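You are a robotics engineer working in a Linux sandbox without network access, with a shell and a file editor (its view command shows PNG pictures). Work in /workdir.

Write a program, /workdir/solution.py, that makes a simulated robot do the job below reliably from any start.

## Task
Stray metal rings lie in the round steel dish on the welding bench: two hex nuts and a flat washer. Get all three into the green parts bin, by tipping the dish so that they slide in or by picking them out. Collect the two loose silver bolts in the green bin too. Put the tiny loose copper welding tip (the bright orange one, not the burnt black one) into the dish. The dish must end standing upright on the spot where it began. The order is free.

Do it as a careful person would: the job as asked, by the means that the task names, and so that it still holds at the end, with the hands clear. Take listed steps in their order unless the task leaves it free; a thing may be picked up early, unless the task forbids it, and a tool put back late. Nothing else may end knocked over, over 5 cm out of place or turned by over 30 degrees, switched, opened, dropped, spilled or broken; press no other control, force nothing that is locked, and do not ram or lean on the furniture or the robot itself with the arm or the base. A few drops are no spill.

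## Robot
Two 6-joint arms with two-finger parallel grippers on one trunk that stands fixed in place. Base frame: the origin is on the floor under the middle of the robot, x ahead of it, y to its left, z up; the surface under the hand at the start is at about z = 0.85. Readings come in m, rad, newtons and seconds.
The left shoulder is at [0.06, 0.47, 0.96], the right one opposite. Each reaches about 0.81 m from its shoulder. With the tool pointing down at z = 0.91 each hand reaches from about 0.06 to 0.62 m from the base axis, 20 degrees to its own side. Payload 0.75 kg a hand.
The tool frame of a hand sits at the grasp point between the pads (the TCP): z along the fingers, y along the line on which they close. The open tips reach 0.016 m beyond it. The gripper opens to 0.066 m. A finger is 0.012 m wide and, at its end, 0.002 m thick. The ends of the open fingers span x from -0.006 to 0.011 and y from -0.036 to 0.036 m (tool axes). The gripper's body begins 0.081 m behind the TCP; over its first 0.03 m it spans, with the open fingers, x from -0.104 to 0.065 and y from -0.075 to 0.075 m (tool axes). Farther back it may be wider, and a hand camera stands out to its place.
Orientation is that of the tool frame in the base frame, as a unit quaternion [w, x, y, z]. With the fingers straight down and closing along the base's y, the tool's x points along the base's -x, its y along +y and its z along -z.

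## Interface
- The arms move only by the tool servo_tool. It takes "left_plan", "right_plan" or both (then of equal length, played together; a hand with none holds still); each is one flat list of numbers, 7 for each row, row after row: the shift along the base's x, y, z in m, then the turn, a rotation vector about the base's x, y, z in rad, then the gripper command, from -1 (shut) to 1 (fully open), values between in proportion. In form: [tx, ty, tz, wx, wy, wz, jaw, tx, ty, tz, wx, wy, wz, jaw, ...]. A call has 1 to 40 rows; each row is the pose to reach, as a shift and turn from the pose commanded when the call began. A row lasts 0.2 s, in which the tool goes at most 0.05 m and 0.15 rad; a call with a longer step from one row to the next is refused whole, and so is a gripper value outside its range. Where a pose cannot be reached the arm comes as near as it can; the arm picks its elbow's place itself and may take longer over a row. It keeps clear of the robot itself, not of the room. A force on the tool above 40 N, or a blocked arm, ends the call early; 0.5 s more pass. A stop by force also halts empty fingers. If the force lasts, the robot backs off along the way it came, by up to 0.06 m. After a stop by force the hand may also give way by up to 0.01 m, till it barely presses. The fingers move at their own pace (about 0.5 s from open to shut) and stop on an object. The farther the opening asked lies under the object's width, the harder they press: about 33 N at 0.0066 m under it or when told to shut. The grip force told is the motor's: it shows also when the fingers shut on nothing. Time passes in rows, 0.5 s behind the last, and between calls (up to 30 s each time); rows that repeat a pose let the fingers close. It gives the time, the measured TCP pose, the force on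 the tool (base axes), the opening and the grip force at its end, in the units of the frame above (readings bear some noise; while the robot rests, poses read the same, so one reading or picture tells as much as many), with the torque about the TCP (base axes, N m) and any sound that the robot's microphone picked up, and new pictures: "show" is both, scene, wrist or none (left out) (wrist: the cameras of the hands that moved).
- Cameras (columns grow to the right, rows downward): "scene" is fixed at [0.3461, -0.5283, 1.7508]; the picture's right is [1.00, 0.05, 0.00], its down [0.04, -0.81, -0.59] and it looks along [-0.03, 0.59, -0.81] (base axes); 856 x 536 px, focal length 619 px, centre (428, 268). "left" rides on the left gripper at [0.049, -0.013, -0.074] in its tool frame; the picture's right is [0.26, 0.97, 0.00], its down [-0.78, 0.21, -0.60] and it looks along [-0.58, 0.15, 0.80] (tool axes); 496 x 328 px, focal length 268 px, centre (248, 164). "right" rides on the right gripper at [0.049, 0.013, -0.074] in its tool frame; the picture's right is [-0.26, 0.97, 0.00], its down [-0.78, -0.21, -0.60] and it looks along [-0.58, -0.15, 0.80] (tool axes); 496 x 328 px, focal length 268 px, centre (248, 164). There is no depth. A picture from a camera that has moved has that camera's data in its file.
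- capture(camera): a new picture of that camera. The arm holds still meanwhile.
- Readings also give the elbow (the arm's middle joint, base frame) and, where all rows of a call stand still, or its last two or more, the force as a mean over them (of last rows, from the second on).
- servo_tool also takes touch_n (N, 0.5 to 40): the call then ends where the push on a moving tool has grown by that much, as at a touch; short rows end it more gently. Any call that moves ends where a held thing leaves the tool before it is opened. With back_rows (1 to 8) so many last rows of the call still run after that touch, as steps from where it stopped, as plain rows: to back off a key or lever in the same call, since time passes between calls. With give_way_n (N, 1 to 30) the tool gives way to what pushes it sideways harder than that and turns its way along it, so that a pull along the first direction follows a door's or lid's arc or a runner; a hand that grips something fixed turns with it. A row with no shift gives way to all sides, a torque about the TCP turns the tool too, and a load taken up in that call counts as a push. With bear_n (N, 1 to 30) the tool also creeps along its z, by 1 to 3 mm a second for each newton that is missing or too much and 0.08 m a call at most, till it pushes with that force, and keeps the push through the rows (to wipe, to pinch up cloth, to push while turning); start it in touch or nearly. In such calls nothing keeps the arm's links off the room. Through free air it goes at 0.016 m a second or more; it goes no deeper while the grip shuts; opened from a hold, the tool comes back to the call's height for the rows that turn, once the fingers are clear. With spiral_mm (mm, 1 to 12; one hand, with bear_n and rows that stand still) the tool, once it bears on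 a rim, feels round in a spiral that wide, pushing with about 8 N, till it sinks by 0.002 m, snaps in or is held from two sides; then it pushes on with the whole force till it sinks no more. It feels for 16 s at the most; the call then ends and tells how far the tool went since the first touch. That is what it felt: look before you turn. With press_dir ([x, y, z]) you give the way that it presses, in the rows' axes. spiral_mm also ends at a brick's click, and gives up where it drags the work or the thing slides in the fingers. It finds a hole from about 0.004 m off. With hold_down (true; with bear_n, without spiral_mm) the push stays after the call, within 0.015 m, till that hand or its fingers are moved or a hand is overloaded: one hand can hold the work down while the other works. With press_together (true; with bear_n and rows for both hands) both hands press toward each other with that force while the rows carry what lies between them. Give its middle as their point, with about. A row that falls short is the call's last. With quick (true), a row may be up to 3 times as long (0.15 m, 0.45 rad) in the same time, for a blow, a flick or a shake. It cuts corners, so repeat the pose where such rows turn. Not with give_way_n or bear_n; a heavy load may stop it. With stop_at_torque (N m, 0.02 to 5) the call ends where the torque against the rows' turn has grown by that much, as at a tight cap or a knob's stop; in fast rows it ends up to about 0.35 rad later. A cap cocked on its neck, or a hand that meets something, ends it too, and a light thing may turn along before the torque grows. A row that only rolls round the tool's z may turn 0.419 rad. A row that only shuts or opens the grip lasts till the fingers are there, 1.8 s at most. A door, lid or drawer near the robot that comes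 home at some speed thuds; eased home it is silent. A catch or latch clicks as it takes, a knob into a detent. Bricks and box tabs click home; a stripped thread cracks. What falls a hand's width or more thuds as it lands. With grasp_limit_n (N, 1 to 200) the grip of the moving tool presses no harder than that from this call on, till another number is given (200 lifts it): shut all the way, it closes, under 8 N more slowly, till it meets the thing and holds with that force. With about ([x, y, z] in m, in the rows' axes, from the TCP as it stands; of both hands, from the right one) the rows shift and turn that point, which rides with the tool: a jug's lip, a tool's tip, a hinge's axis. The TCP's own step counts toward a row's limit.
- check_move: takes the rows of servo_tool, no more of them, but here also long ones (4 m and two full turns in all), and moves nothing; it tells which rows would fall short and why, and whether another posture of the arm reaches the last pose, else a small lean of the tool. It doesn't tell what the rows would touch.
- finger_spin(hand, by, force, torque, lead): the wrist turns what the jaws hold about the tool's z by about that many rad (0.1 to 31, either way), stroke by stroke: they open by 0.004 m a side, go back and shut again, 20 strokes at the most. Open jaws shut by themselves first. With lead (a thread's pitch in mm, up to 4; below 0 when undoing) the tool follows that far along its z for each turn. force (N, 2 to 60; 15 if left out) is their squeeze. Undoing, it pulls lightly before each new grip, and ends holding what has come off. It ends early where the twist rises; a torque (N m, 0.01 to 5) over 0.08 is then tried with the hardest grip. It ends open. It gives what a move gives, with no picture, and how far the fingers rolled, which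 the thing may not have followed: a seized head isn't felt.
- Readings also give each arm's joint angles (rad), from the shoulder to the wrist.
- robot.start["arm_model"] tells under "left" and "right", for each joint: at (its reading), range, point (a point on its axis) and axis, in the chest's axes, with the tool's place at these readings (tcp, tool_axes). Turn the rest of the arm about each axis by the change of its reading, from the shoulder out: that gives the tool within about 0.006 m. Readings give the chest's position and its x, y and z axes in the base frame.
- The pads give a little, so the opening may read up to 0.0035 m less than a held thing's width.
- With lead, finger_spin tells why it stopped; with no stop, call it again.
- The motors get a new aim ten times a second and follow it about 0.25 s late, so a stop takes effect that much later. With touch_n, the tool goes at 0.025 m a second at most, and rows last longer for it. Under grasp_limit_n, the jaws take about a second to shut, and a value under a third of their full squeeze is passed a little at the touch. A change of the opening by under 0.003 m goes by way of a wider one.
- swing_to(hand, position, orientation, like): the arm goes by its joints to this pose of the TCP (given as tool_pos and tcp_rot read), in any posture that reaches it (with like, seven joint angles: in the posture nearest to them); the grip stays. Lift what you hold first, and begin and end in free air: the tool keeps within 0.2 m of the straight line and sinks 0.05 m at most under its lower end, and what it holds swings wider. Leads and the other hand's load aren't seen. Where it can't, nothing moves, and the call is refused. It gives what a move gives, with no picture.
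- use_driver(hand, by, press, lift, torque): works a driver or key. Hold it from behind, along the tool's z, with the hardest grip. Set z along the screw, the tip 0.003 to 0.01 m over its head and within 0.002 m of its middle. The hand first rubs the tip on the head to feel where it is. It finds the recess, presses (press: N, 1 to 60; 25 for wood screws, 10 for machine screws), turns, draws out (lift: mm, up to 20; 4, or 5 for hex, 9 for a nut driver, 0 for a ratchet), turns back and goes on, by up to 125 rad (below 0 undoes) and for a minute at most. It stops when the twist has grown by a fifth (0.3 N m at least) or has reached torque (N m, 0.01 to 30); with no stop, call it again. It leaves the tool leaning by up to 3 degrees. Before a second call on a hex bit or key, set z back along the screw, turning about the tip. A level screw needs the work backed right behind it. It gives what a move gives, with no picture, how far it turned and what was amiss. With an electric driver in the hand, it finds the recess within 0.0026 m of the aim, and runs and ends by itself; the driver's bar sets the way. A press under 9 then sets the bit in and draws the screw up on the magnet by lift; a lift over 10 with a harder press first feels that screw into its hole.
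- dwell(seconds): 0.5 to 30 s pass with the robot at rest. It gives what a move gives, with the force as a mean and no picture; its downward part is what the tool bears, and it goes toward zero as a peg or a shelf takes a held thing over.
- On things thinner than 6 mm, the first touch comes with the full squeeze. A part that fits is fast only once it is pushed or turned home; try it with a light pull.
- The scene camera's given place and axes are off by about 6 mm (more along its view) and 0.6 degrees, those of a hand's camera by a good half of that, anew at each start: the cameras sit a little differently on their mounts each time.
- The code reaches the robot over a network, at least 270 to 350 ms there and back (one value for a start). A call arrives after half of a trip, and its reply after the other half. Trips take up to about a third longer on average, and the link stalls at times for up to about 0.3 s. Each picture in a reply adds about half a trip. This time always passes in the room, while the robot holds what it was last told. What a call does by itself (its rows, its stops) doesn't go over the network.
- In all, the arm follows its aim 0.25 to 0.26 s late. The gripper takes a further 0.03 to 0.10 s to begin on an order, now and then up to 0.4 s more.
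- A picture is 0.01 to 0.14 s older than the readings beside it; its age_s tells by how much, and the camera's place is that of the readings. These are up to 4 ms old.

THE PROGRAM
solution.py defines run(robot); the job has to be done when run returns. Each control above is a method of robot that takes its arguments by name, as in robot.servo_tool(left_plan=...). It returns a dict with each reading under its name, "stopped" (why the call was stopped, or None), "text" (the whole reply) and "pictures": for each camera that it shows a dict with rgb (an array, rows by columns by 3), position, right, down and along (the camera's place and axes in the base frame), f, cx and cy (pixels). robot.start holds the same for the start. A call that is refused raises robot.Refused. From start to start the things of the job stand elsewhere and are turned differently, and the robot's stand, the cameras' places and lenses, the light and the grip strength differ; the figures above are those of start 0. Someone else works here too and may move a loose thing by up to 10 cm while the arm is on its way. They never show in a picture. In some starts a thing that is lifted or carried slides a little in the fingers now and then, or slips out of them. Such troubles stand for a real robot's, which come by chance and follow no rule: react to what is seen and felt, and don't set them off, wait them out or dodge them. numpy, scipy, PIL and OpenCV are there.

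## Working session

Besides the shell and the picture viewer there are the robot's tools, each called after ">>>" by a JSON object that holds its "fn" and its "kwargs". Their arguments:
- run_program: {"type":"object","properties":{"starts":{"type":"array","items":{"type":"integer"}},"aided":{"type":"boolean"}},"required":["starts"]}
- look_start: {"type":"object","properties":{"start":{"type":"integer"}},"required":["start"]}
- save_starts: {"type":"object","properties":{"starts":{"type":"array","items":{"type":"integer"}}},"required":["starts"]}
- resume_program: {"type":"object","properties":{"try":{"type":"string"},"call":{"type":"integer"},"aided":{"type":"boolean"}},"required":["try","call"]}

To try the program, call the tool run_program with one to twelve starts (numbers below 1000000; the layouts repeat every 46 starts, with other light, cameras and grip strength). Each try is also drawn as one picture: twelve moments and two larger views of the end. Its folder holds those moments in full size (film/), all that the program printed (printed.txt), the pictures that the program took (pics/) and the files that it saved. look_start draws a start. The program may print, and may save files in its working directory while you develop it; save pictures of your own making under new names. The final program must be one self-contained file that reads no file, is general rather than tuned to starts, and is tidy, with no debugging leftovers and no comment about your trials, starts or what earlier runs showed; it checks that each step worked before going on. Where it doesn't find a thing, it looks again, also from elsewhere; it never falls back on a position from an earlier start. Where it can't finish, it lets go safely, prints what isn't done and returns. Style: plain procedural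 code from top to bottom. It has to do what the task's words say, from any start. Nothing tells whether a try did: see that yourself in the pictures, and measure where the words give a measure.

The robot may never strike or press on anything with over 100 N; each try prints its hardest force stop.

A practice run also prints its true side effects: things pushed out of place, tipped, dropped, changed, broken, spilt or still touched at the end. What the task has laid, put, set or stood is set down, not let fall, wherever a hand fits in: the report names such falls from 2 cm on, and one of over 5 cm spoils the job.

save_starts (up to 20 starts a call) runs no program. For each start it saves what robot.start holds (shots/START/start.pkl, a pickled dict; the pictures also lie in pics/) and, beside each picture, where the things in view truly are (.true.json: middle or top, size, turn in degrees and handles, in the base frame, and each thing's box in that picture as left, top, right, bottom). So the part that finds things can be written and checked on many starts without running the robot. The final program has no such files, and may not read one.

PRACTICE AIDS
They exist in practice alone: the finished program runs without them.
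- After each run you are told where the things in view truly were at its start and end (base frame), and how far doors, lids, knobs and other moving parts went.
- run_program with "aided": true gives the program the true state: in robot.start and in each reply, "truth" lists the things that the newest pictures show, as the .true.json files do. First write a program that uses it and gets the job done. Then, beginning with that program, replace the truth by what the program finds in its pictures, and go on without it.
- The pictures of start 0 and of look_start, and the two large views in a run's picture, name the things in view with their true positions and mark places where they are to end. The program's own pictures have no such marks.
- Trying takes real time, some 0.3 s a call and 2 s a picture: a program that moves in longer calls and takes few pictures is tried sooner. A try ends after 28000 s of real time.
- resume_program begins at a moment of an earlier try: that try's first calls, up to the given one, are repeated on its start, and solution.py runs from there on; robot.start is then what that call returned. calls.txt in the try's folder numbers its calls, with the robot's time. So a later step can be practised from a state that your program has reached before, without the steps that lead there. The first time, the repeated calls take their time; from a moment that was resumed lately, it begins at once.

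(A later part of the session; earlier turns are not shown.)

View /workdir/tmp/m0.png

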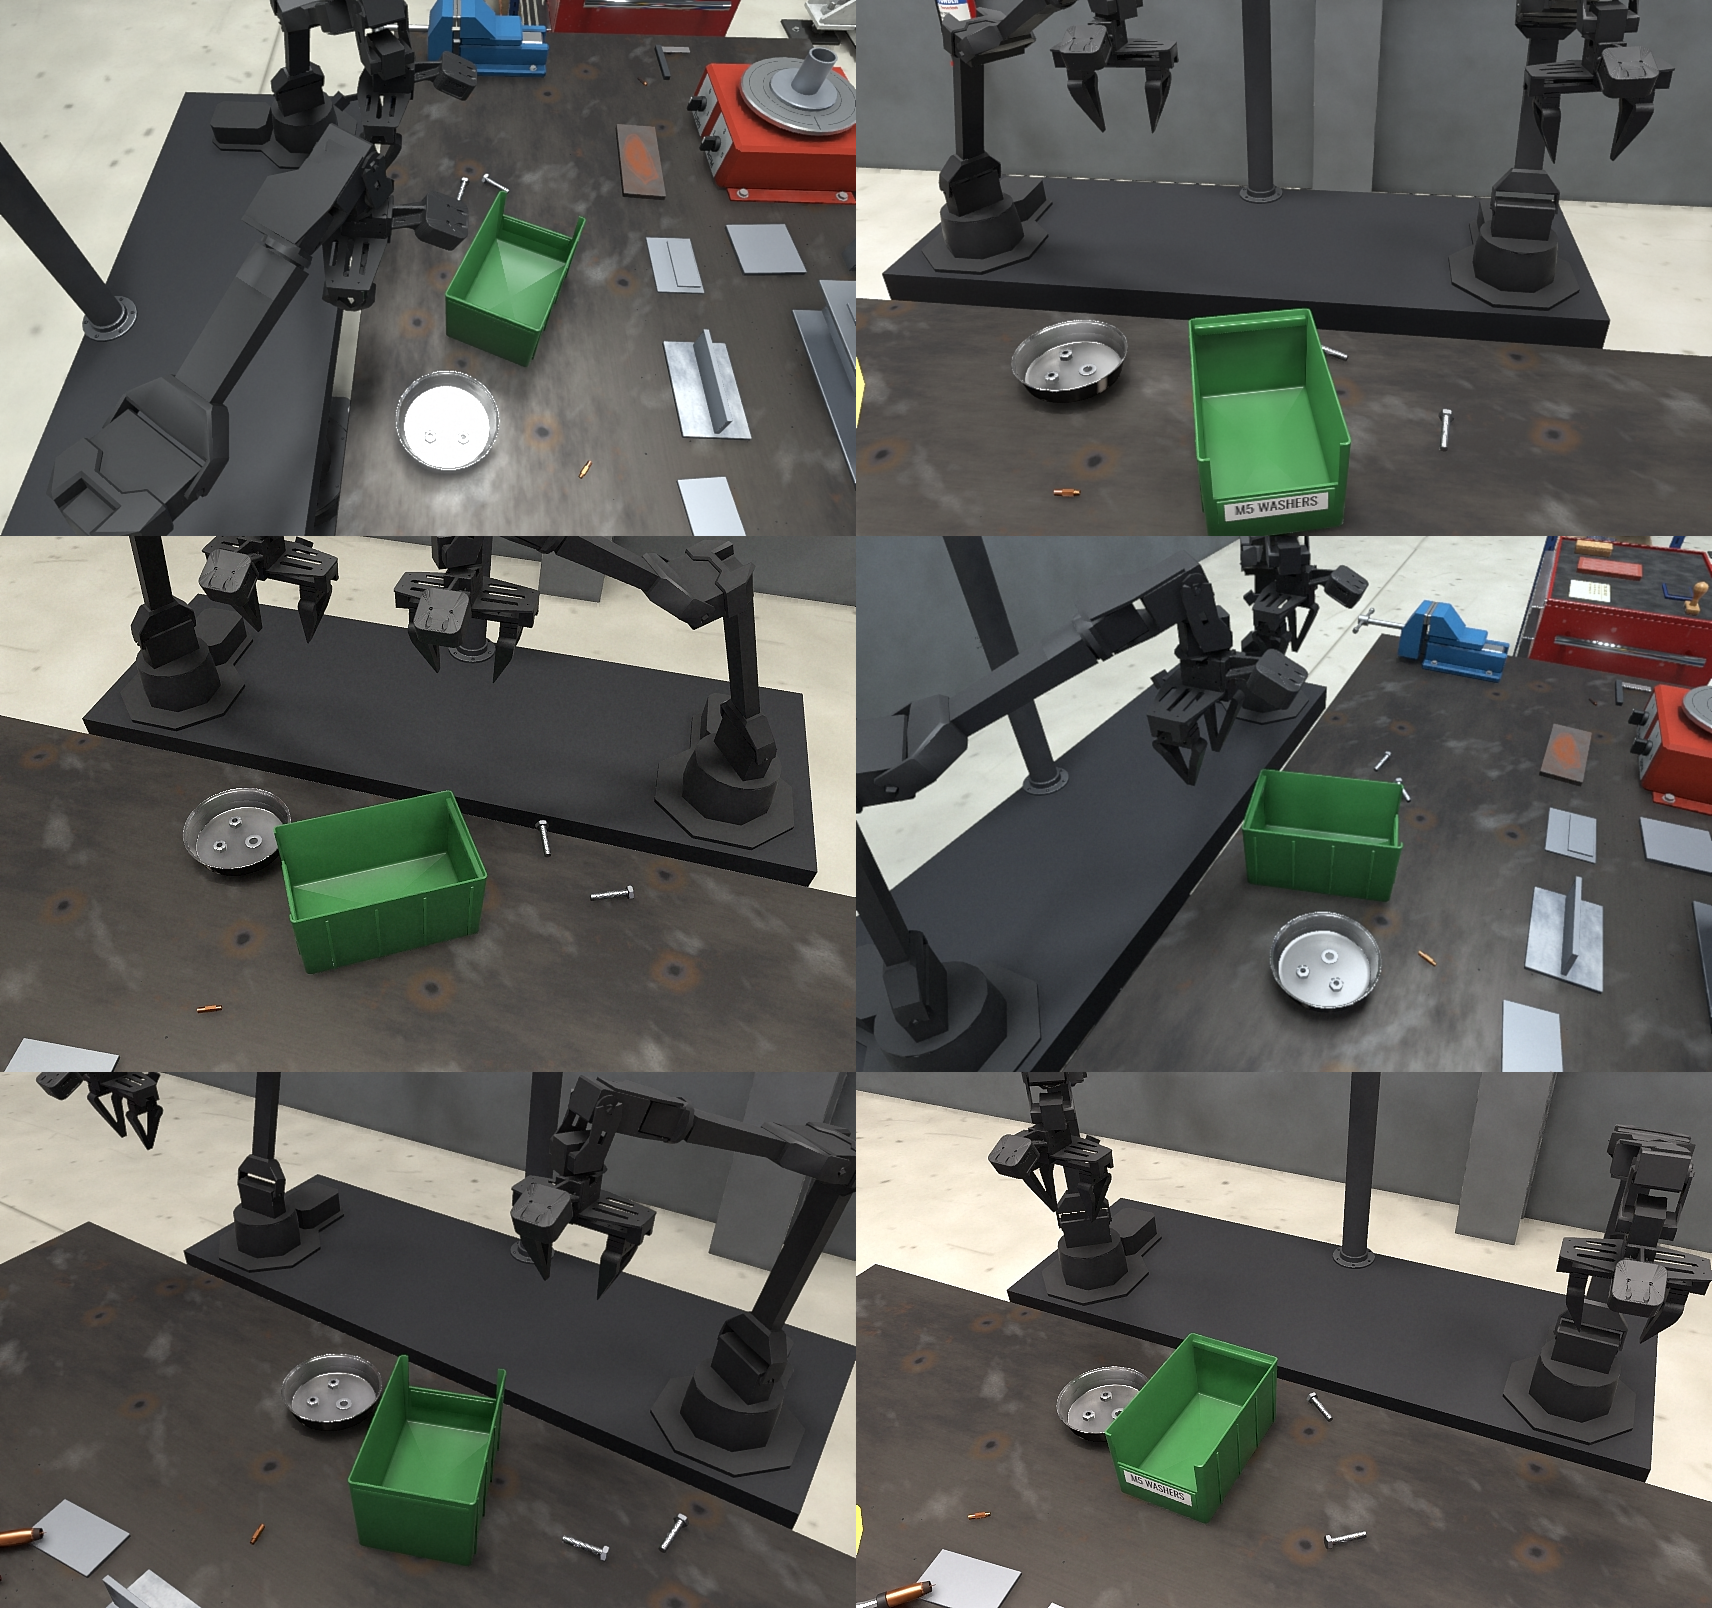

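View /workdir/tmp/m2.png

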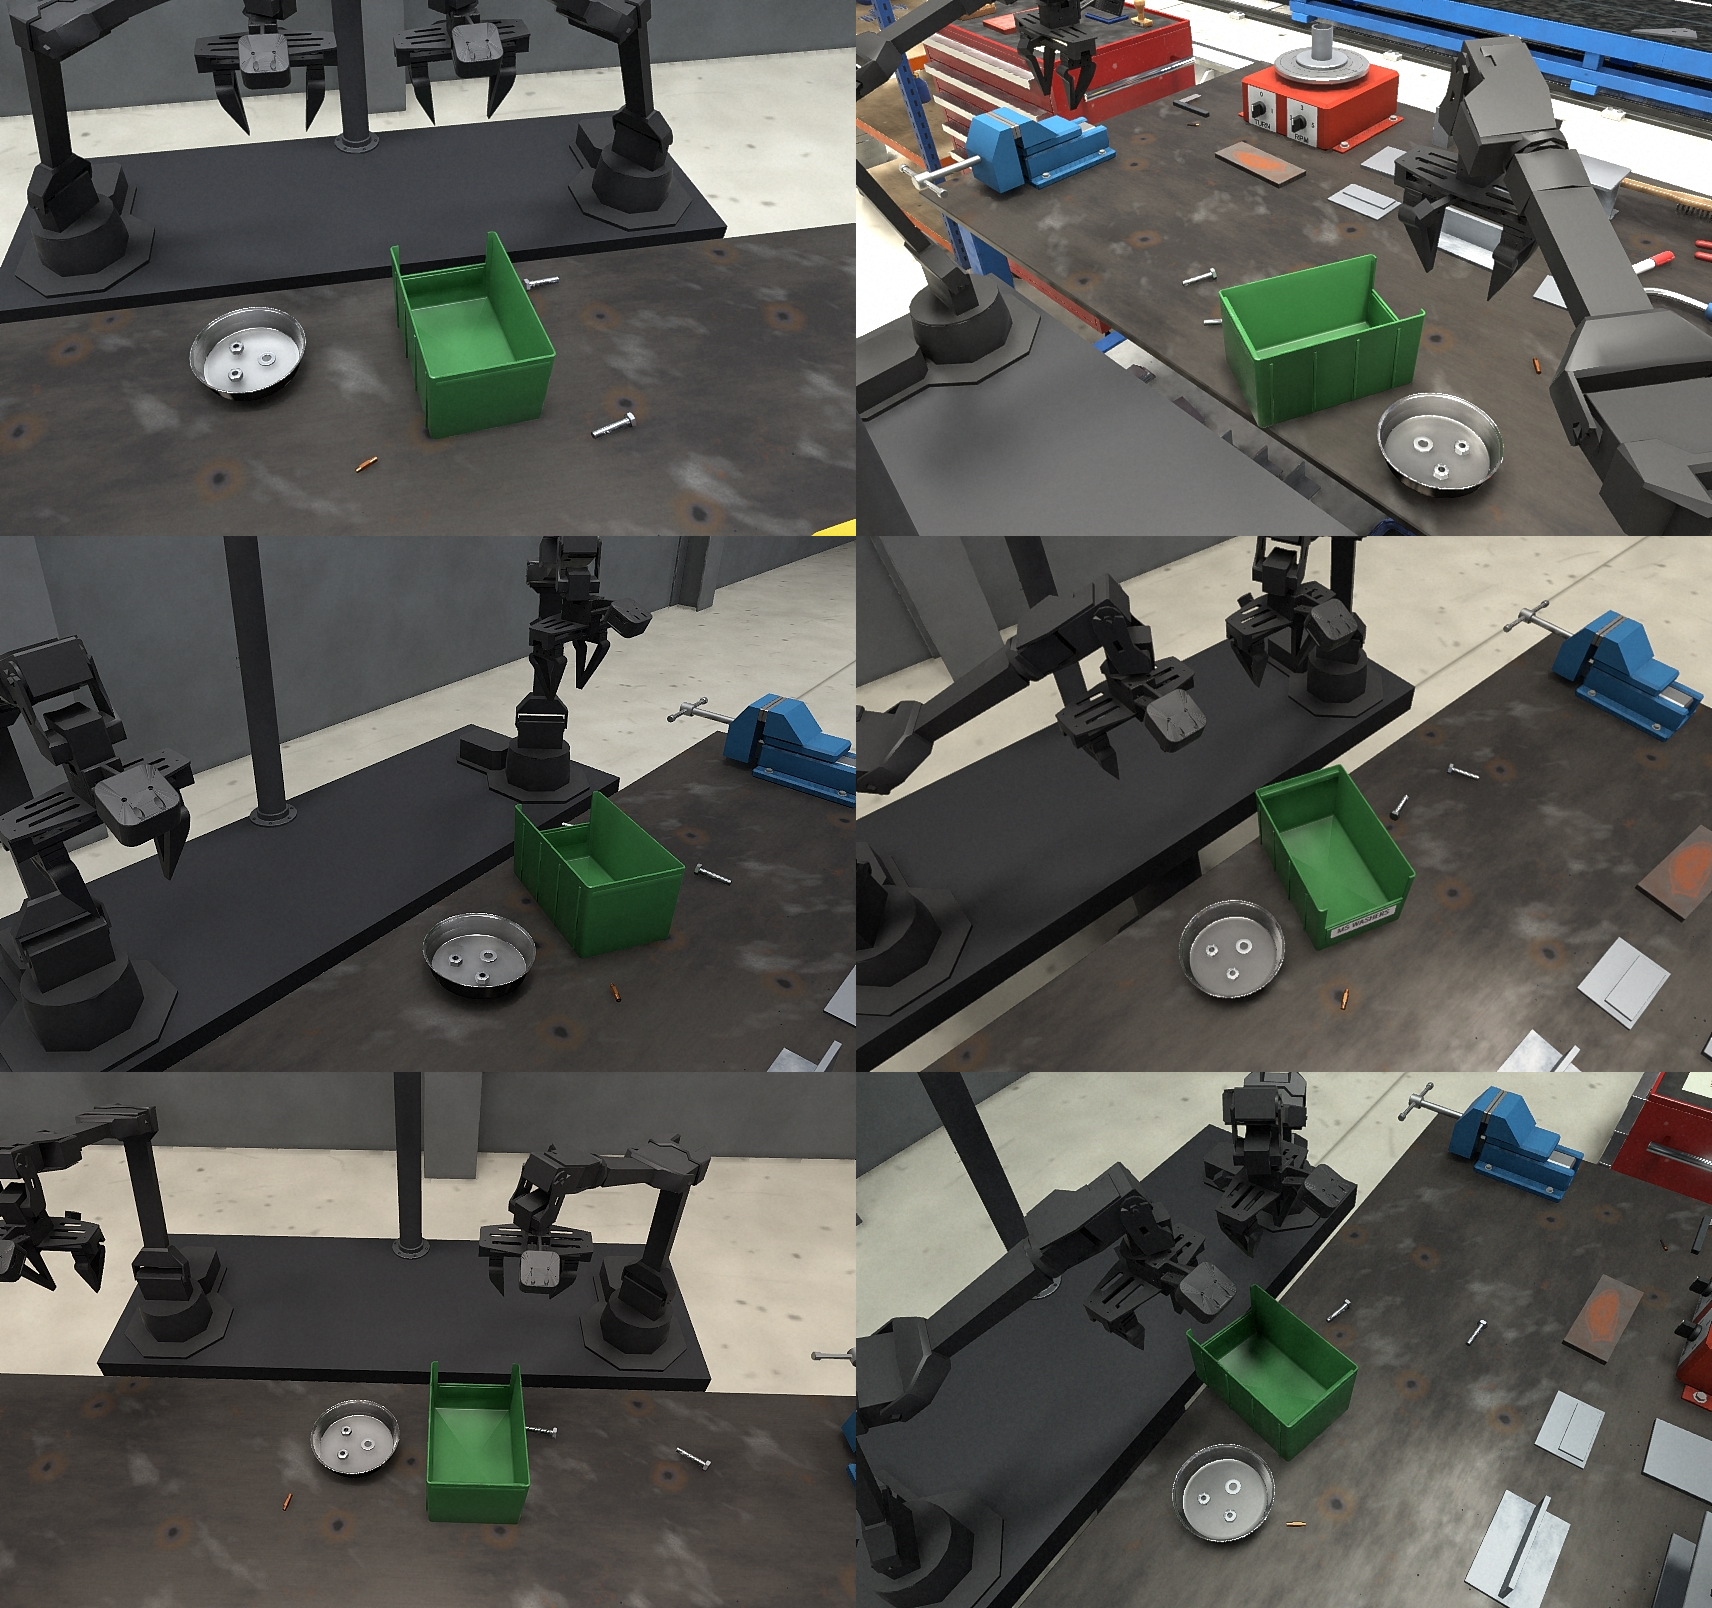

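View /workdir/tmp/m4.png

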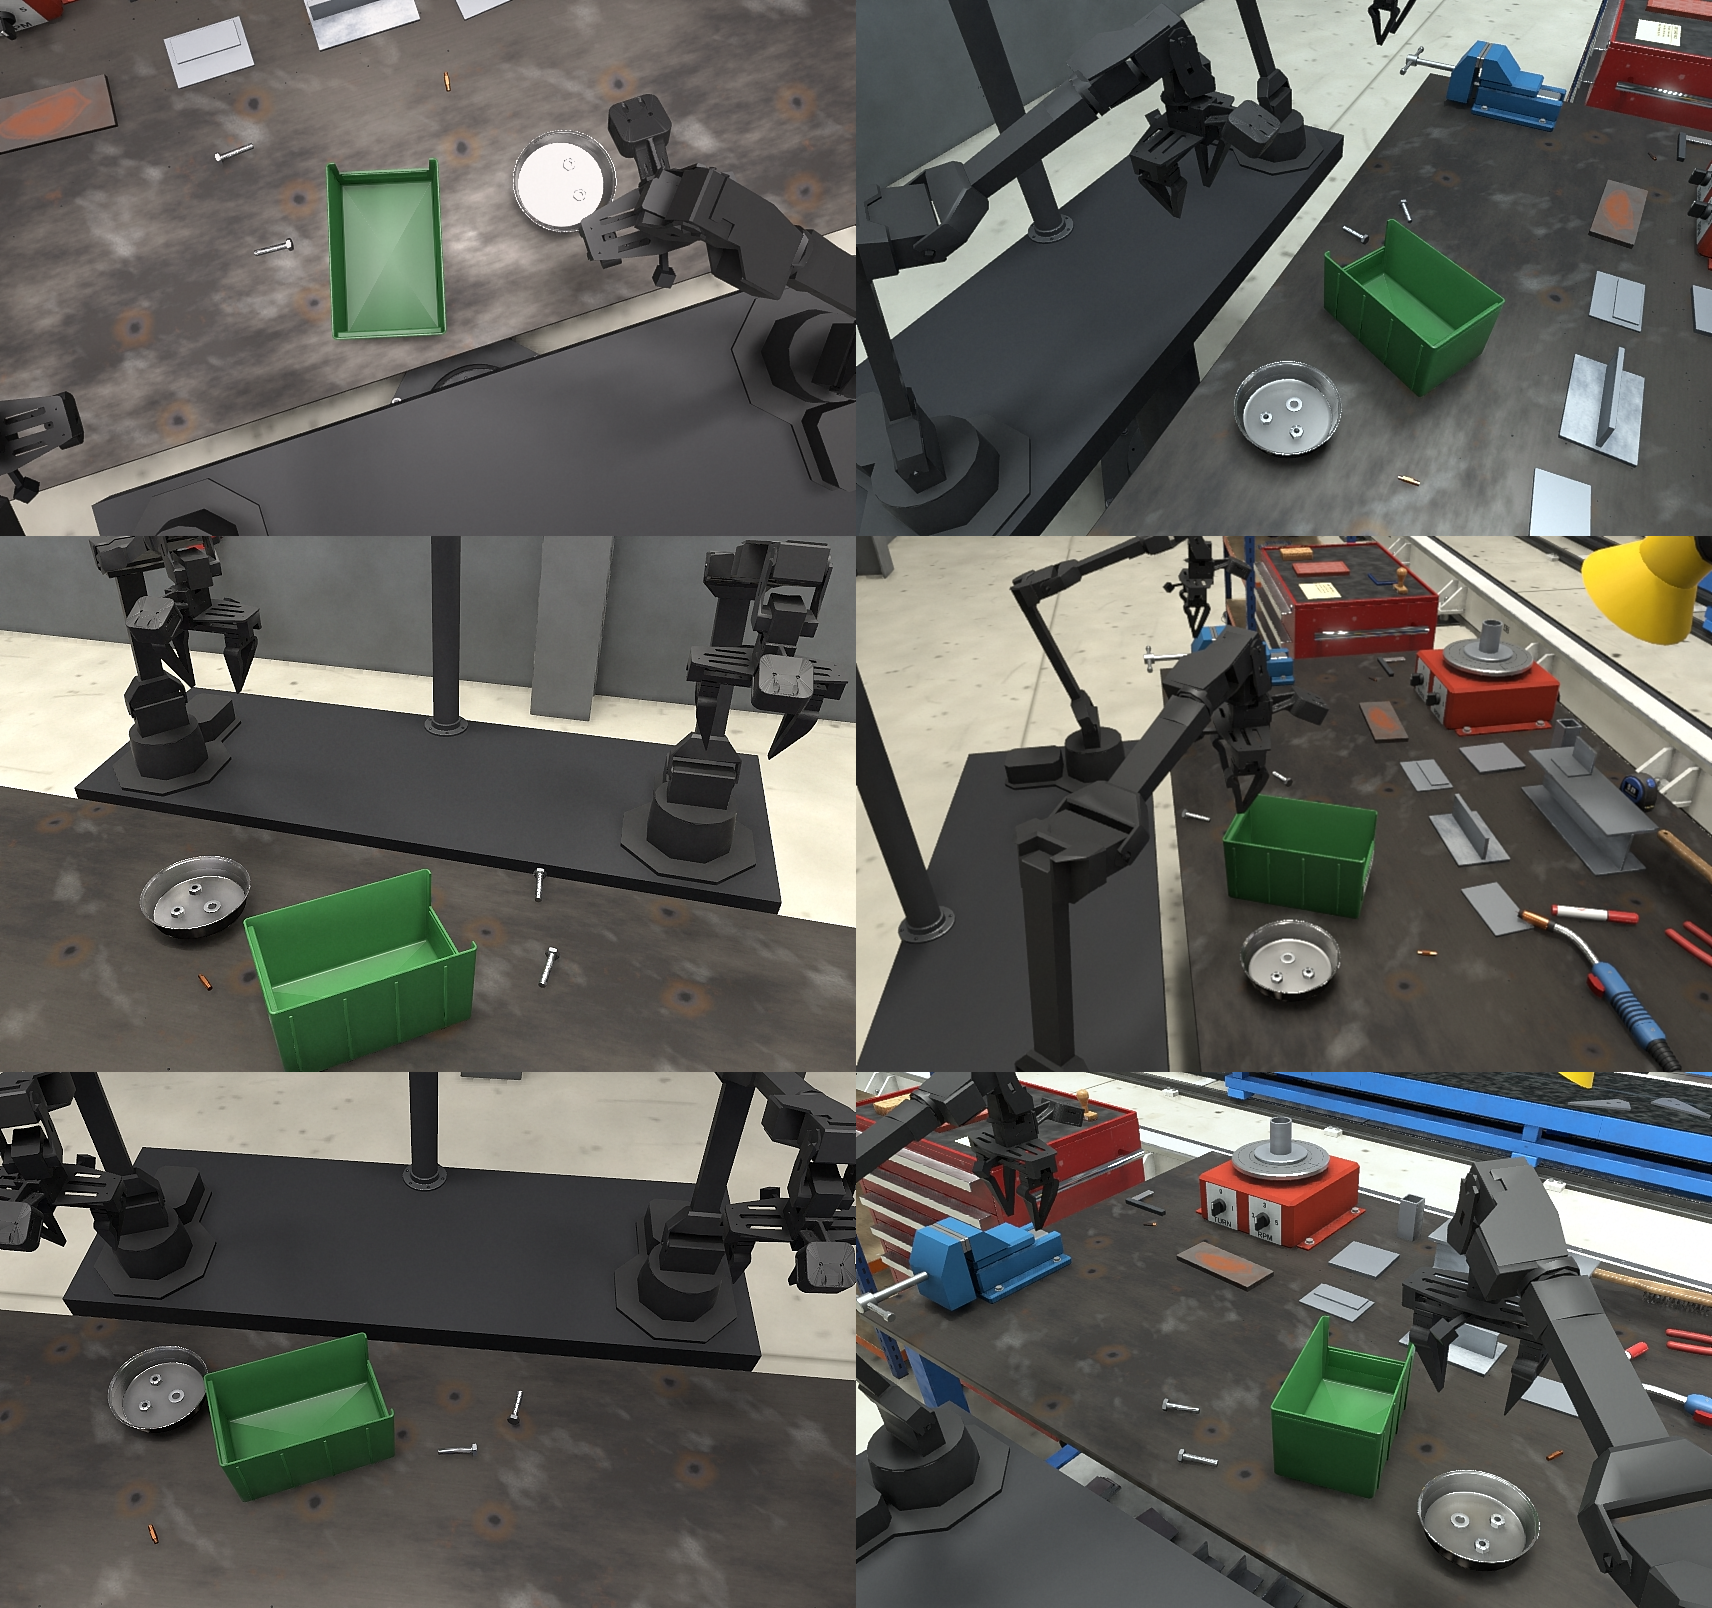

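```bash
cd /workdir; cat > tmp/base.py <<'E'
import numpy as np, pickle
from scipy.spatial.transform import Rotation as Rot
LOG=[]
S={}
def quat(q): return Rot.from_quat([q[1],q[2],q[3],q[0]]).as_matrix()
DOWN=np.diag([-1.,1,-1])
def Rz(a): return Rot.from_rotvec([0,0,a]).as_matrix()
def Ry(a): return Rot.from_rotvec([0,a,0]).as_matrix()
def Rx(a): return Rot.from_rotvec([a,0,0]).as_matrix()
def init(robot):
    S['r']=robot; S['last']=robot.start
    LOG.append(('start',robot.start,None))
    for h in ('left','right'):
        S[h]=[np.array(robot.start[h+'_tool_pos']),quat(robot.start[h+'_tcp_rot']),1.0]
def rep(tag,h,r):
    p=np.array(r[h+'_tool_pos']);R=quat(r[h+'_tcp_rot'])
    print(len(LOG)-1,tag,h,'t',r['time'],'p',p,'err mm',np.round((p-S[h][0])*1e3,1),'deg',np.round(np.degrees(Rot.from_matrix(R@S[h][1].T).as_rotvec()),1),'F',r[h+'_wrist_force'],'gap',r[h+'_finger_gap'],r[h+'_grip_force'],r['stopped'])
def go(h,p=None,R=None,jaw=None,step=0.04,hold=0,tag='',**kw):
    p0,R0,j0=S[h]
    p=p0 if p is None else np.array(p,float); R=R0 if R is None else R; jaw=j0 if jaw is None else jaw
    d=p-p0; w=Rot.from_matrix(R@R0.T).as_rotvec()
    n=int(max(1,np.ceil(np.linalg.norm(d)/step),np.ceil(np.linalg.norm(w)/0.14)))
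    rows=[]
    for i in list(range(1,n+1))+[n]*hold: rows+=[*(d*i/n),*(w*i/n),jaw]
    r=S['r'].servo_tool(**{h+'_plan':[float(x) for x in rows]},**kw)
    S[h]=[p,R,jaw]; S['last']=r
    LOG.append((tag,r,(h,p,R,jaw))); rep(tag,h,r)
    return r
def cap(c,tag=''):
    r=S['r'].capture(camera=c); LOG.append((tag,r,None)); return r
def save(): pickle.dump(LOG,open('log.pkl','wb'))
E
cat tmp/base.py > solution.py; cat >> solution.py <<'E'
def run(robot):
    init(robot)
    try:
        print(robot.start['truth'])
        r=go('right',[0.37,-0.18,1.10],DOWN,show='both',tag='a'); print(r['text']); print(r.keys())
        r=go('left',[0.40,0.30,1.10],DOWN,show='wrist',tag='a')
        r=go('right',[0.37,-0.18,1.0],show='wrist',hold=2)
        r=go('right',[0.37,-0.16,0.94],show='wrist',hold=2)
        r=go('right',[0.37,-0.16,0.91],jaw=0.1,show='both',hold=2)
        r=go('right',jaw=-1,show='wrist',hold=2)
        r=go('left',[0.36,0.30,1.0],show='wrist',hold=2)
        r=go('left',[0.34,0.30,0.92],show='wrist',hold=2)
        r=go('left',[0.33,0.30,0.89],jaw=0,show='wrist',hold=2)
        for k in range(12):
            r=go('left',[0.33,0.30,0.887-0.003*k],hold=2)
        r=go('left',show='both')
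        r=go('left',[0.33,0.30,0.90],hold=2)
        r=go('left',[0.33,0.30,0.84],step=0.004,touch_n=5,tag='touch'); print(r['text'])
        r=go('left',hold=2)
        r=go('left',S['left'][0]+[0,0,0.03],hold=2)
        r=go('left',S['left'][0]+[0,0,-0.05],step=0.004,touch_n=2,tag='touch'); print(r['text'])
        r=go('left',S['left'][0]+[0,0,0.01],hold=2)
        r=go('left',hold=10,bear_n=3); print(r['text'])
        r=go('left',hold=2)
        r=go('left',S['left'][0]+[0,0,0.10],jaw=-1,hold=2,show='both')
        print(robot.check_move(left_plan=[0.5,0,0,0,0,0,1]))
    finally: save()
E
```

```text
(no output)
```

>>> {"fn": "run_program", "kwargs": {"starts": [0], "aided": true}}

```text
start 0: the program ran to its end; ended at 51 s after 32 calls; force stops 0; side effects: none; picture: runs/003_start0/film.png
truly, at the start (base frame, m): washer middle [0.37, -0.159, 0.865], turned -90.0 degrees; parts bin middle [0.474, 0.058, 0.912], turned 157.0 degrees; nut middle [0.394, -0.199, 0.868], turned -90.0 degrees; nut middle [0.346, -0.199, 0.868], turned -90.0 degrees; bolt middle [0.389, 0.299, 0.859], turned -105.0 degrees; bolt middle [0.457, 0.319, 0.859], turned -35.0 degrees; new contact tip middle [0.57, -0.234, 0.853], turned -126.0 degrees; steel parts dish middle [0.37, -0.179, 0.871], turned -90.0 degrees
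truly, at the end (base frame, m): washer middle [0.37, -0.159, 0.865], turned -90.0 degrees; parts bin middle [0.474, 0.058, 0.912], turned 157.0 degrees; nut middle [0.394, -0.199, 0.868], turned -90.0 degrees; nut middle [0.346, -0.199, 0.868], turned -90.0 degrees; bolt middle [0.389, 0.299, 0.859], turned -105.0 degrees; bolt middle [0.457, 0.319, 0.859], turned -35.0 degrees; new contact tip middle [0.57, -0.234, 0.853], turned -126.0 degrees; steel parts dish middle [0.37, -0.179, 0.871], turned -90.0 degrees; practice plate middle [0.74, -0.3, 0.853], turned -84.0 degrees; upright web plate middle [0.77, -0.1, 0.883], turned -90.0 degrees; tee joint base plate middle [0.77, -0.1, 0.854], turned -90.0 degrees; vice jaw middle [0.391, 0.73, 0.912], slid to 0.0 (shut 0.0, open 0.096); vice handle middle [0.217, 0.73, 0.928], turned to 0.0 degrees (shut 0.0, open 8640.0)
truly, parts that move: vice jaw slides from 0 (shut) to 96 (open) mm: 0 at the start, 0 to 0 on the way, 0 at the end; vice handle turns from 0 (shut) to 8640 (open) degrees: 0 at the start, 0 to 0 on the way, 0 at the end
0.9168] err mm [-1.6  2.6 86.8] deg [-0.8 -0.2  0.1] F [3.5, -1.4, 4.8] gap 0.0329 0.0 None
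31  left t 50.2 p [0.3273 0.3027 1.0031] err mm [-2.7  2.7 73.1] deg [ 0.   1.3 -0.1] F [0.8, -1.0, -9.2] gap 0.0 25.4 None
{'stopped': None, 'text': 'left hand would fall short: row 1 (row 1: the arm is stretched; short by 0.241 m and 0.0 rad; no clear posture reaches the last pose from here)', 'left hand would fall short': 'row 1 (row 1: the arm is stretched; short by 0.241 m and 0.0 rad; no clear posture reaches the last pose from here)', 'truth': [{'name': 'washer', 'centre': [0.37, -0.159, 0.865], 'size': [0.024, 0.024, 0.003], 'yaw': -90.0, 'tilt': 0, 'foot_top_z': [0.864, 0.867]}, {'name': 'parts bin', 'centre': [0.474, 0.058, 0.912], 'size': [0.15, 0.235, 0.125], 'yaw': 157.0, 'tilt': 0, 'foot_top_z': [0.85, 0.975], 'handles': [[0.518, 0.164, 0.915]]}, {'name': 'nut', 'centre': [0.394, -0.199, 0.868], 'size': [0.019, 0.016, 0.008], 'yaw': -90.0, 'tilt': 0, 'foot_top_z': [0.864, 0.872]}, {'name': 'nut', 'centre': [0.346, -0.199, 0.868], 'size': [0.019, 0.016, 0.008], 'yaw': -90.0, 'tilt': 0, 'foot_top_z': [0.864, 0.872]}, {'name': 'bolt', 'centre': [0.389, 0.299, 0.859], 'size': [0.058, 0.02, 0.017], 'yaw': -105.0, 'tilt': 0, 'foot_top_z': [0.85, 0.867]}, {'name': 'bolt', 'centre': [0.457, 0.319, 0.859], 'size': [0.058, 0.02, 0.017], 'yaw': -35.0, 'tilt': 0, 'foot_top_z': [0.85, 0.867]}, {'name': 'new contact tip', 'centre': [0.57, -0.234, 0.853], 'size': [0.028, 0.008, 0.007], 'yaw': -126.0, 'tilt': 0, 'foot_top_z': [0.85, 0.857]}, {'name': 'steel parts dish', 'centre': [0.37, -0.179, 0.871], 'size': [0.15, 0.146, 0.042], 'yaw': -90.0, 'tilt': 0, 'foot_top_z': [0.85, 0.892]}, {'name': 'practice plate', 'centre': [0.74, -0.3, 0.853], 'size': [0.12, 0.07, 0.006], 'yaw': -84.0, 'tilt': 0, 'foot_top_z': [0.85, 0.856]}, {'name': 'upright web plate', 'centre': [0.77, -0.1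, 0.883], 'size': [0.15, 0.008, 0.05], 'yaw': -90.0, 'tilt': 0, 'foot_top_z': [0.858, 0.908]}, {'name': 'tee joint base plate', 'centre': [0.77, -0.1, 0.854], 'size': [0.16, 0.1, 0.008], 'yaw': -90.0, 'tilt': 0, 'foot_top_z': [0.85, 0.858]}, {'name': 'vice jaw', 'centre': [0.391, 0.73, 0.912], 'moves': 'slides', 'axis': [-1.0, 0.0, 0.0], 'now': 0.0, 'shut_open': [0.0, 0.096]}, {'name': 'vice handle', 'centre': [0.217, 0.73, 0.928], 'handles': [[0.195, 0.68, 0.928]], 'moves': 'turns', 'axis': [-1.0, 0.0, 0.0], 'pivot': [0.309, 0.73, 0.928], 'now': 0.0, 'shut_open': [0.0, 8640.0]}], 'pictures': {}}
```

```bash
cd /workdir; ls runs/003_start0 runs/003_start0/*/ | head -80; cut -c1-330 runs/003_start0/printed.txt | grep -v '^right_\|^chest\|^left_elbow\|^left_joint'; head -5 runs/003_start0/calls.txt
```

```text
runs/003_start0:
calls.txt
film
film.png
log.pkl
pics
printed.txt
solution.py

runs/003_start0/film/:
00_0s.png
01_2s.png
02_8s.png
03_9s.png
04_15s.png
05_21s.png
06_32s.png
07_35s.png
08_41s.png
09_47s.png
10_50s.png
11_51s.png

runs/003_start0/pics/:
000_left.json
000_left.png
000_right.json
000_right.png
000_scene.json
000_scene.png
001_right.json
001_right.png
001_scene.json
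001_scene.png
002_left.json
002_left.png
003_right.json
003_right.png
004_right.json
004_right.png
006_right.json
006_right.png
006_scene.json
006_scene.png
007_right.json
007_right.png
008_left.json
008_left.png
009_left.json
009_left.png
011_left.json
011_left.png
027_left.json
027_left.png
027_scene.json
027_scene.png
038_left.json
038_left.png
038_scene.json
038_scene.png
[{'name': 'washer', 'centre': [0.37, -0.159, 0.865], 'size': [0.024, 0.024, 0.003], 'yaw': -90.0, 'tilt': 0, 'foot_top_z': [0.864, 0.867]}, {'name': 'parts bin', 'centre': [0.474, 0.058, 0.912], 'size': [0.15, 0.235, 0.125], 'yaw': 157.0, 'tilt': 0, 'foot_top_z': [0.85, 0.975], 'handles': [[0.518, 0.164, 0.915]]}, {'name': 'nut'
1 a right t 1.5 p [ 0.3672 -0.1804  1.108 ] err mm [-2.8 -0.4  8. ] deg [ 0.5 -0.1 -0.1] F [1.6, 1.6, 6.4] gap 0.0659 0.1 None
time: 1.5
left_tool_pos: [0.2752, 0.0931, 1.1612]
left_tcp_rot: [-0.003, 0.0, 1.0, 0.006]
left_wrist_force: [2.1, -4.2, 3.4]
left_moment: [-0.06, -0.03, 0.04]
left_finger_gap: 0.0659
left_grip_force: 0.0
right joints allow a turn about the tool's z of: [2.269, -3.665]
dict_keys(['stopped', 'text', 'time', 'left_tool_pos', 'left_tcp_rot', 'left_wrist_force', 'left_moment', 'left_finger_gap', 'left_grip_force', 'left_joint angles', 'left_elbow', 'right_tool_pos', 'right_tcp_rot', 'right_wrist_force', 'right_moment', 'right_finger_gap', 'right_grip_force', 'right_joint angles', 'right_elbow', "r
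2 a left t 4.0 p [0.4001 0.3001 1.0955] err mm [ 0.1  0.1 -4.5] deg [0.2 1.3 0. ] F [16.3, -8.9, 8.2] gap 0.0659 0.1 None
3  right t 6.0 p [ 0.3687 -0.182   0.9957] err mm [-1.3 -2.  -4.3] deg [-0.3  0.8  0.1] F [9.8, 10.6, 3.8] gap 0.0659 0.1 None
4  right t 7.7 p [ 0.3685 -0.1645  0.945 ] err mm [-1.5 -4.5  5. ] deg [ 0.7 -0.3  0.2] F [1.5, 1.0, 5.9] gap 0.0659 0.1 None
5  right t 9.3 p [ 0.3687 -0.1648  0.916 ] err mm [-1.3 -4.8  6. ] deg [ 0.8 -0.5  0.1] F [1.5, 1.7, 4.8] gap 0.0359 0.0 None
6  right t 11.2 p [ 0.368  -0.1651  0.9134] err mm [-2.  -5.1  3.4] deg [ 0.5 -0.1  0.1] F [-0.9, -0.6, 2.7] gap 0.0 25.6 None
7  left t 13.2 p [0.3587 0.3044 0.9969] err mm [-1.3  4.4 -3.1] deg [0.  1.  0.1] F [15.3, -6.6, 3.3] gap 0.0659 0.1 None
8  left t 15.2 p [0.3377 0.3052 0.9283] err mm [-2.3  5.2  8.3] deg [-0.8 -0.6  0.1] F [1.9, 0.3, 7.6] gap 0.0659 0.1 None
9  left t 16.7 p [0.3281 0.3045 0.8985] err mm [-1.9  4.5  8.5] deg [-1.1 -0.5  0.1] F [2.6, 0.3, 7.6] gap 0.0329 0.1 None
10  left t 18.2 p [0.3279 0.3042 0.8953] err mm [-2.1  4.2  8.3] deg [-1.  -0.5  0.1] F [2.0, -0.3, 6.0] gap 0.0329 0.0 None
11  left t 19.7 p [0.3281 0.304  0.8926] err mm [-1.9  4.   8.6] deg [-1.  -0.5  0.1] F [2.8, -0.4, 7.2] gap 0.0329 0.0 None
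12  left t 21.1 p [0.3281 0.3038 0.8901] err mm [-1.9  3.8  9.1] deg [-1.  -0.5  0.1] F [1.4, 0.3, 7.0] gap 0.0329 0.0 None
13  left t 22.4 p [0.3285 0.3037 0.8875] err mm [-1.5  3.7  9.5] deg [-1.  -0.5  0.1] F [2.3, -0.1, 7.1] gap 0.0329 0.1 None
14  left t 23.8 p [0.3287 0.3034 0.8845] err mm [-1.3  3.4  9.5] deg [-1.  -0.5  0.1] F [2.4, 0.4, 7.0] gap 0.0329 0.0 None
15  left t 25.2 p [0.3287 0.3035 0.8812] err mm [-1.3  3.5  9.2] deg [-1.  -0.5  0.1] F [1.0, -0.8, 6.8] gap 0.0329 0.0 None
16  left t 26.6 p [0.3285 0.3038 0.8779] err mm [-1.5  3.8  8.9] deg [-1.  -0.5  0.1] F [1.2, -1.1, 7.1] gap 0.0329 0.0 None
17  left t 28.1 p [0.3288 0.3032 0.8751] err mm [-1.2  3.2  9.1] deg [-1.  -0.5  0.1] F [2.4, -0.1, 8.1] gap 0.0329 0.0 None
18  left t 29.6 p [0.3292 0.3031 0.8718] err mm [-0.8  3.1  8.8] deg [-1.  -0.6  0.1] F [2.5, -1.1, 7.5] gap 0.0329 0.0 None
19  left t 30.9 p [0.3289 0.3033 0.8688] err mm [-1.1  3.3  8.8] deg [-1.  -0.5  0.1] F [1.2, -0.9, 7.4] gap 0.0329 0.0 None
20  left t 32.4 p [0.3291 0.3033 0.8665] err mm [-0.9  3.3  9.5] deg [-1.  -0.5  0.1] F [2.2, 0.8, 10.6] gap 0.0329 0.5 None
21  left t 33.8 p [0.3292 0.3032 0.8664] err mm [-0.8  3.2 12.4] deg [-1.  -0.6  0.1] F [0.2, 1.8, 18.1] gap 0.0333 0.7 None
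22  left t 34.9 p [0.3293 0.3032 0.8664] err mm [-0.7  3.2 12.4] deg [-1.  -0.6  0.1] F [0.1, 1.5, 18.4] gap 0.0333 0.8 None
23  left t 36.8 p [0.324  0.3059 0.8959] err mm [-6.   5.9 -4.1] deg [0.1 1.4 0. ] F [-0.4, 0.2, -11.1] gap 0.0329 0.1 None
24 touch left t 38.3 p [0.3274 0.3041 0.8957] err mm [-2.6  4.1 55.7] deg [-0.5  0.3  0. ] F [1.8, -2.0, -0.7] gap 0.0329 0.1 stopped in row 4 (left hand): the force on the tool changed by as much as was asked; the commanded pose now lies on the row's line, as far along as the tool got
time: 38.3
left_tool_pos: [0.3274, 0.3041, 0.8957]
left_tcp_rot: [-0.003, 0.0, 1.0, -0.004]
left_wrist_force: [1.8, -2.0, -0.7]
left_moment: [-0.04, -0.24, -0.07]
left_finger_gap: 0.0329
left_grip_force: 0.1
left joints allow a turn about the tool's z of: [3.491, -2.443]
stopped in row 4 (left hand): the force on the tool changed by as much as was asked; the commanded pose now lies on the row's line, as far along as the tool got
25  left t 39.8 p [0.3274 0.3043 0.8956] err mm [-2.6  4.3 55.6] deg [-0.5  0.3  0. ] F [4.0, -2.0, 1.4] gap 0.0329 0.0 None
26  left t 41.2 p [0.3255 0.3053 0.9175] err mm [-4.5  5.3 47.5] deg [0.2 1.3 0.1] F [1.6, 1.1, -9.7] gap 0.0329 0.1 None
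27 touch left t 42.5 p [0.3266 0.3038 0.9181] err mm [-3.4  3.8 98.1] deg [-0.2  1.   0.1] F [4.9, -3.9, 1.7] gap 0.0329 0.1 stopped in row 2 (left hand): the force on the tool changed by as much as was asked; the commanded pose now lies on the row's line, as far along as the tool got
time: 42.5
left_tool_pos: [0.3266, 0.3038, 0.9181]
left_tcp_rot: [-0.009, -0.001, 1.0, -0.002]
left_wrist_force: [4.9, -3.9, 1.7]
left_moment: [0.27, 0.27, -0.02]
left_finger_gap: 0.0329
left_grip_force: 0.1
left joints allow a turn about the tool's z of: [3.491, -2.443]
stopped in row 2 (left hand): the force on the tool changed by as much as was asked; the commanded pose now lies on the row's line, as far along as the tool got
28  left t 43.9 p [0.3247 0.3051 0.9196] err mm [-5.3  5.1 89.6] deg [0.1 1.4 0. ] F [-0.1, 0.1, -10.2] gap 0.0329 0.1 None
29  left t 47.0 p [0.3287 0.3025 0.9171] err mm [-1.3  2.5 87.1] deg [-0.8 -0.2  0.1] F [3.7, -2.4, 5.5] gap 0.0329 0.1 None
time: 47.0
left_tool_pos: [0.3287, 0.3025, 0.9171]
left_tcp_rot: [0.002, -0.001, 1.0, -0.007]
left_wrist_force: [3.7, -2.4, 5.5]
left_mean force: [5.08, -2.59, 0.46]
left_moment: [0.14, 0.3, 0.02]
left_finger_gap: 0.0329
left_grip_force: 0.1
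left joints allow a turn about the tool's z of: [3.491, -2.443]
30  left t 48.4 p [0.3284 0.3026 0.9168] err mm [-1.6  2.6 86.8] deg [-0.8 -0.2  0.1] F [3.5, -1.4, 4.8] gap 0.0329 0.0 None
31  left t 50.2 p [0.3273 0.3027 1.0031] err mm [-2.7  2.7 73.1] deg [ 0.   1.3 -0.1] F [0.8, -1.0, -9.2] gap 0.0 25.4 None
{'stopped': None, 'text': 'left hand would fall short: row 1 (row 1: the arm is stretched; short by 0.241 m and 0.0 rad; no clear posture reaches the last pose from here)', 'left hand would fall short': 'row 1 (row 1: the arm is stretched; short by 0.241 m and 0.0 rad; no clear posture reaches the last pose from here)', 'truth':
1 1.5 s servo_tool
2 4.0 s servo_tool
3 6.0 s servo_tool
4 7.7 s servo_tool
5 9.3 s servo_tool
```

View /workdir/runs/003_start0/film.png

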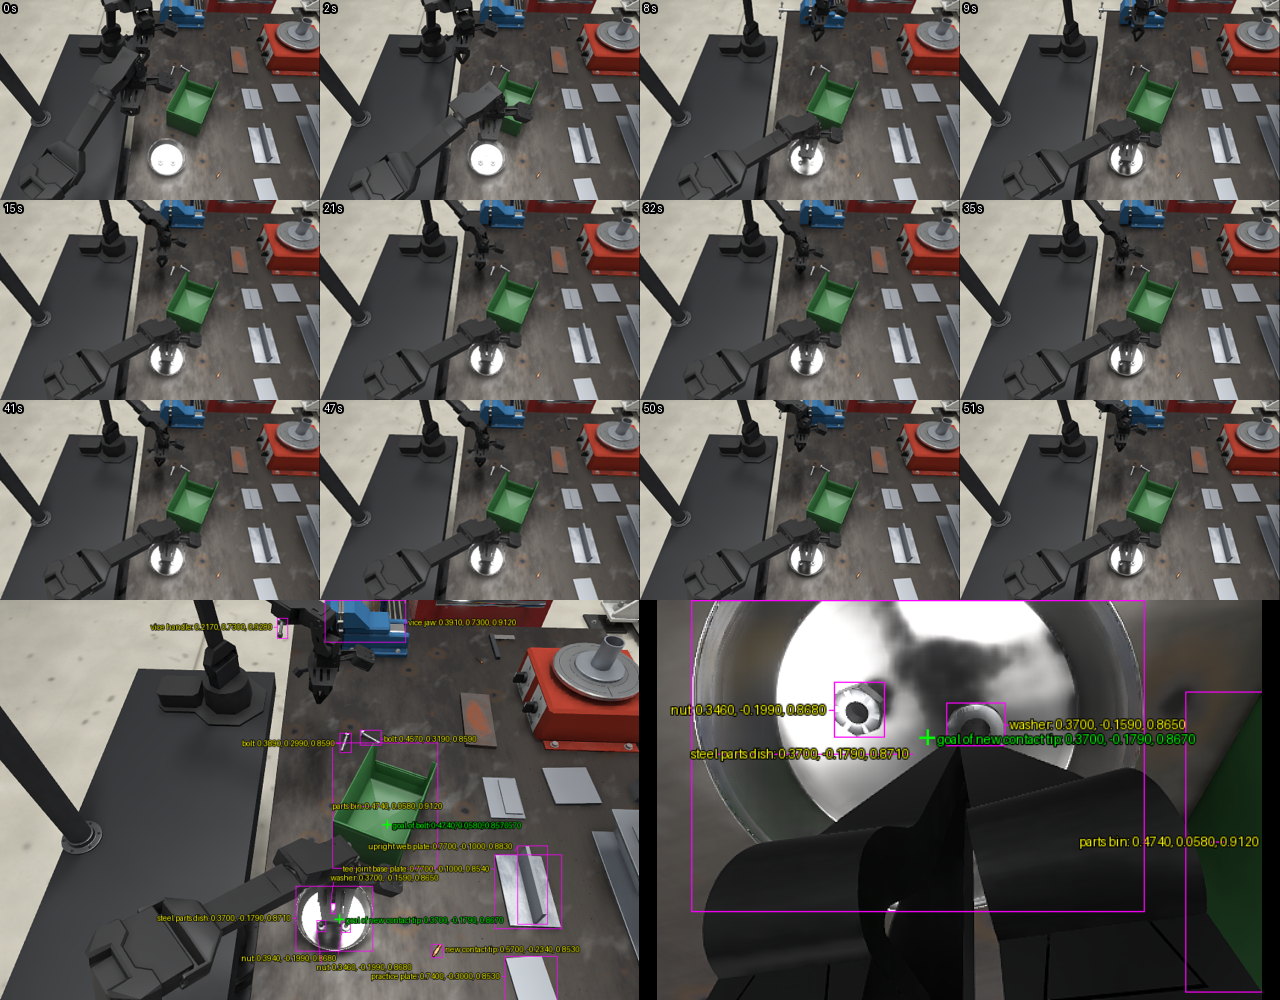

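```bash
cd /workdir; cat > tmp/mont.py <<'E'
import sys
from PIL import Image, ImageDraw
def mont(files,out,cols=3,scale=1.0):
    ims=[Image.open(f).convert('RGB') if isinstance(f,str) else Image.fromarray(f) for f in files]
    w=int(max(i.width for i in ims)*scale);h=int(max(i.height for i in ims)*scale)
    M=Image.new('RGB',(w*cols,h*((len(ims)+cols-1)//cols)))
    for k,i in enumerate(ims):
        i=i.resize((int(i.width*scale),int(i.height*scale)),Image.LANCZOS)
        if isinstance(files[k],str): ImageDraw.Draw(i).text((2,2),'/'.join(files[k].split('/')[-3::2]),fill=(255,255,0))
        M.paste(i,((k%cols)*w,(k//cols)*h))
    M.save(out)
if __name__=='__main__':
    mont(sys.argv[3:],'/workdir/tmp/v.png',int(sys.argv[1]),float(sys.argv[2]))
E
python3 tmp/mont.py 3 1 runs/003_start0/pics/*_right.png runs/003_start0/pics/0{02,08,09,11,27,38}_left.png
```

```text
(no output)
```

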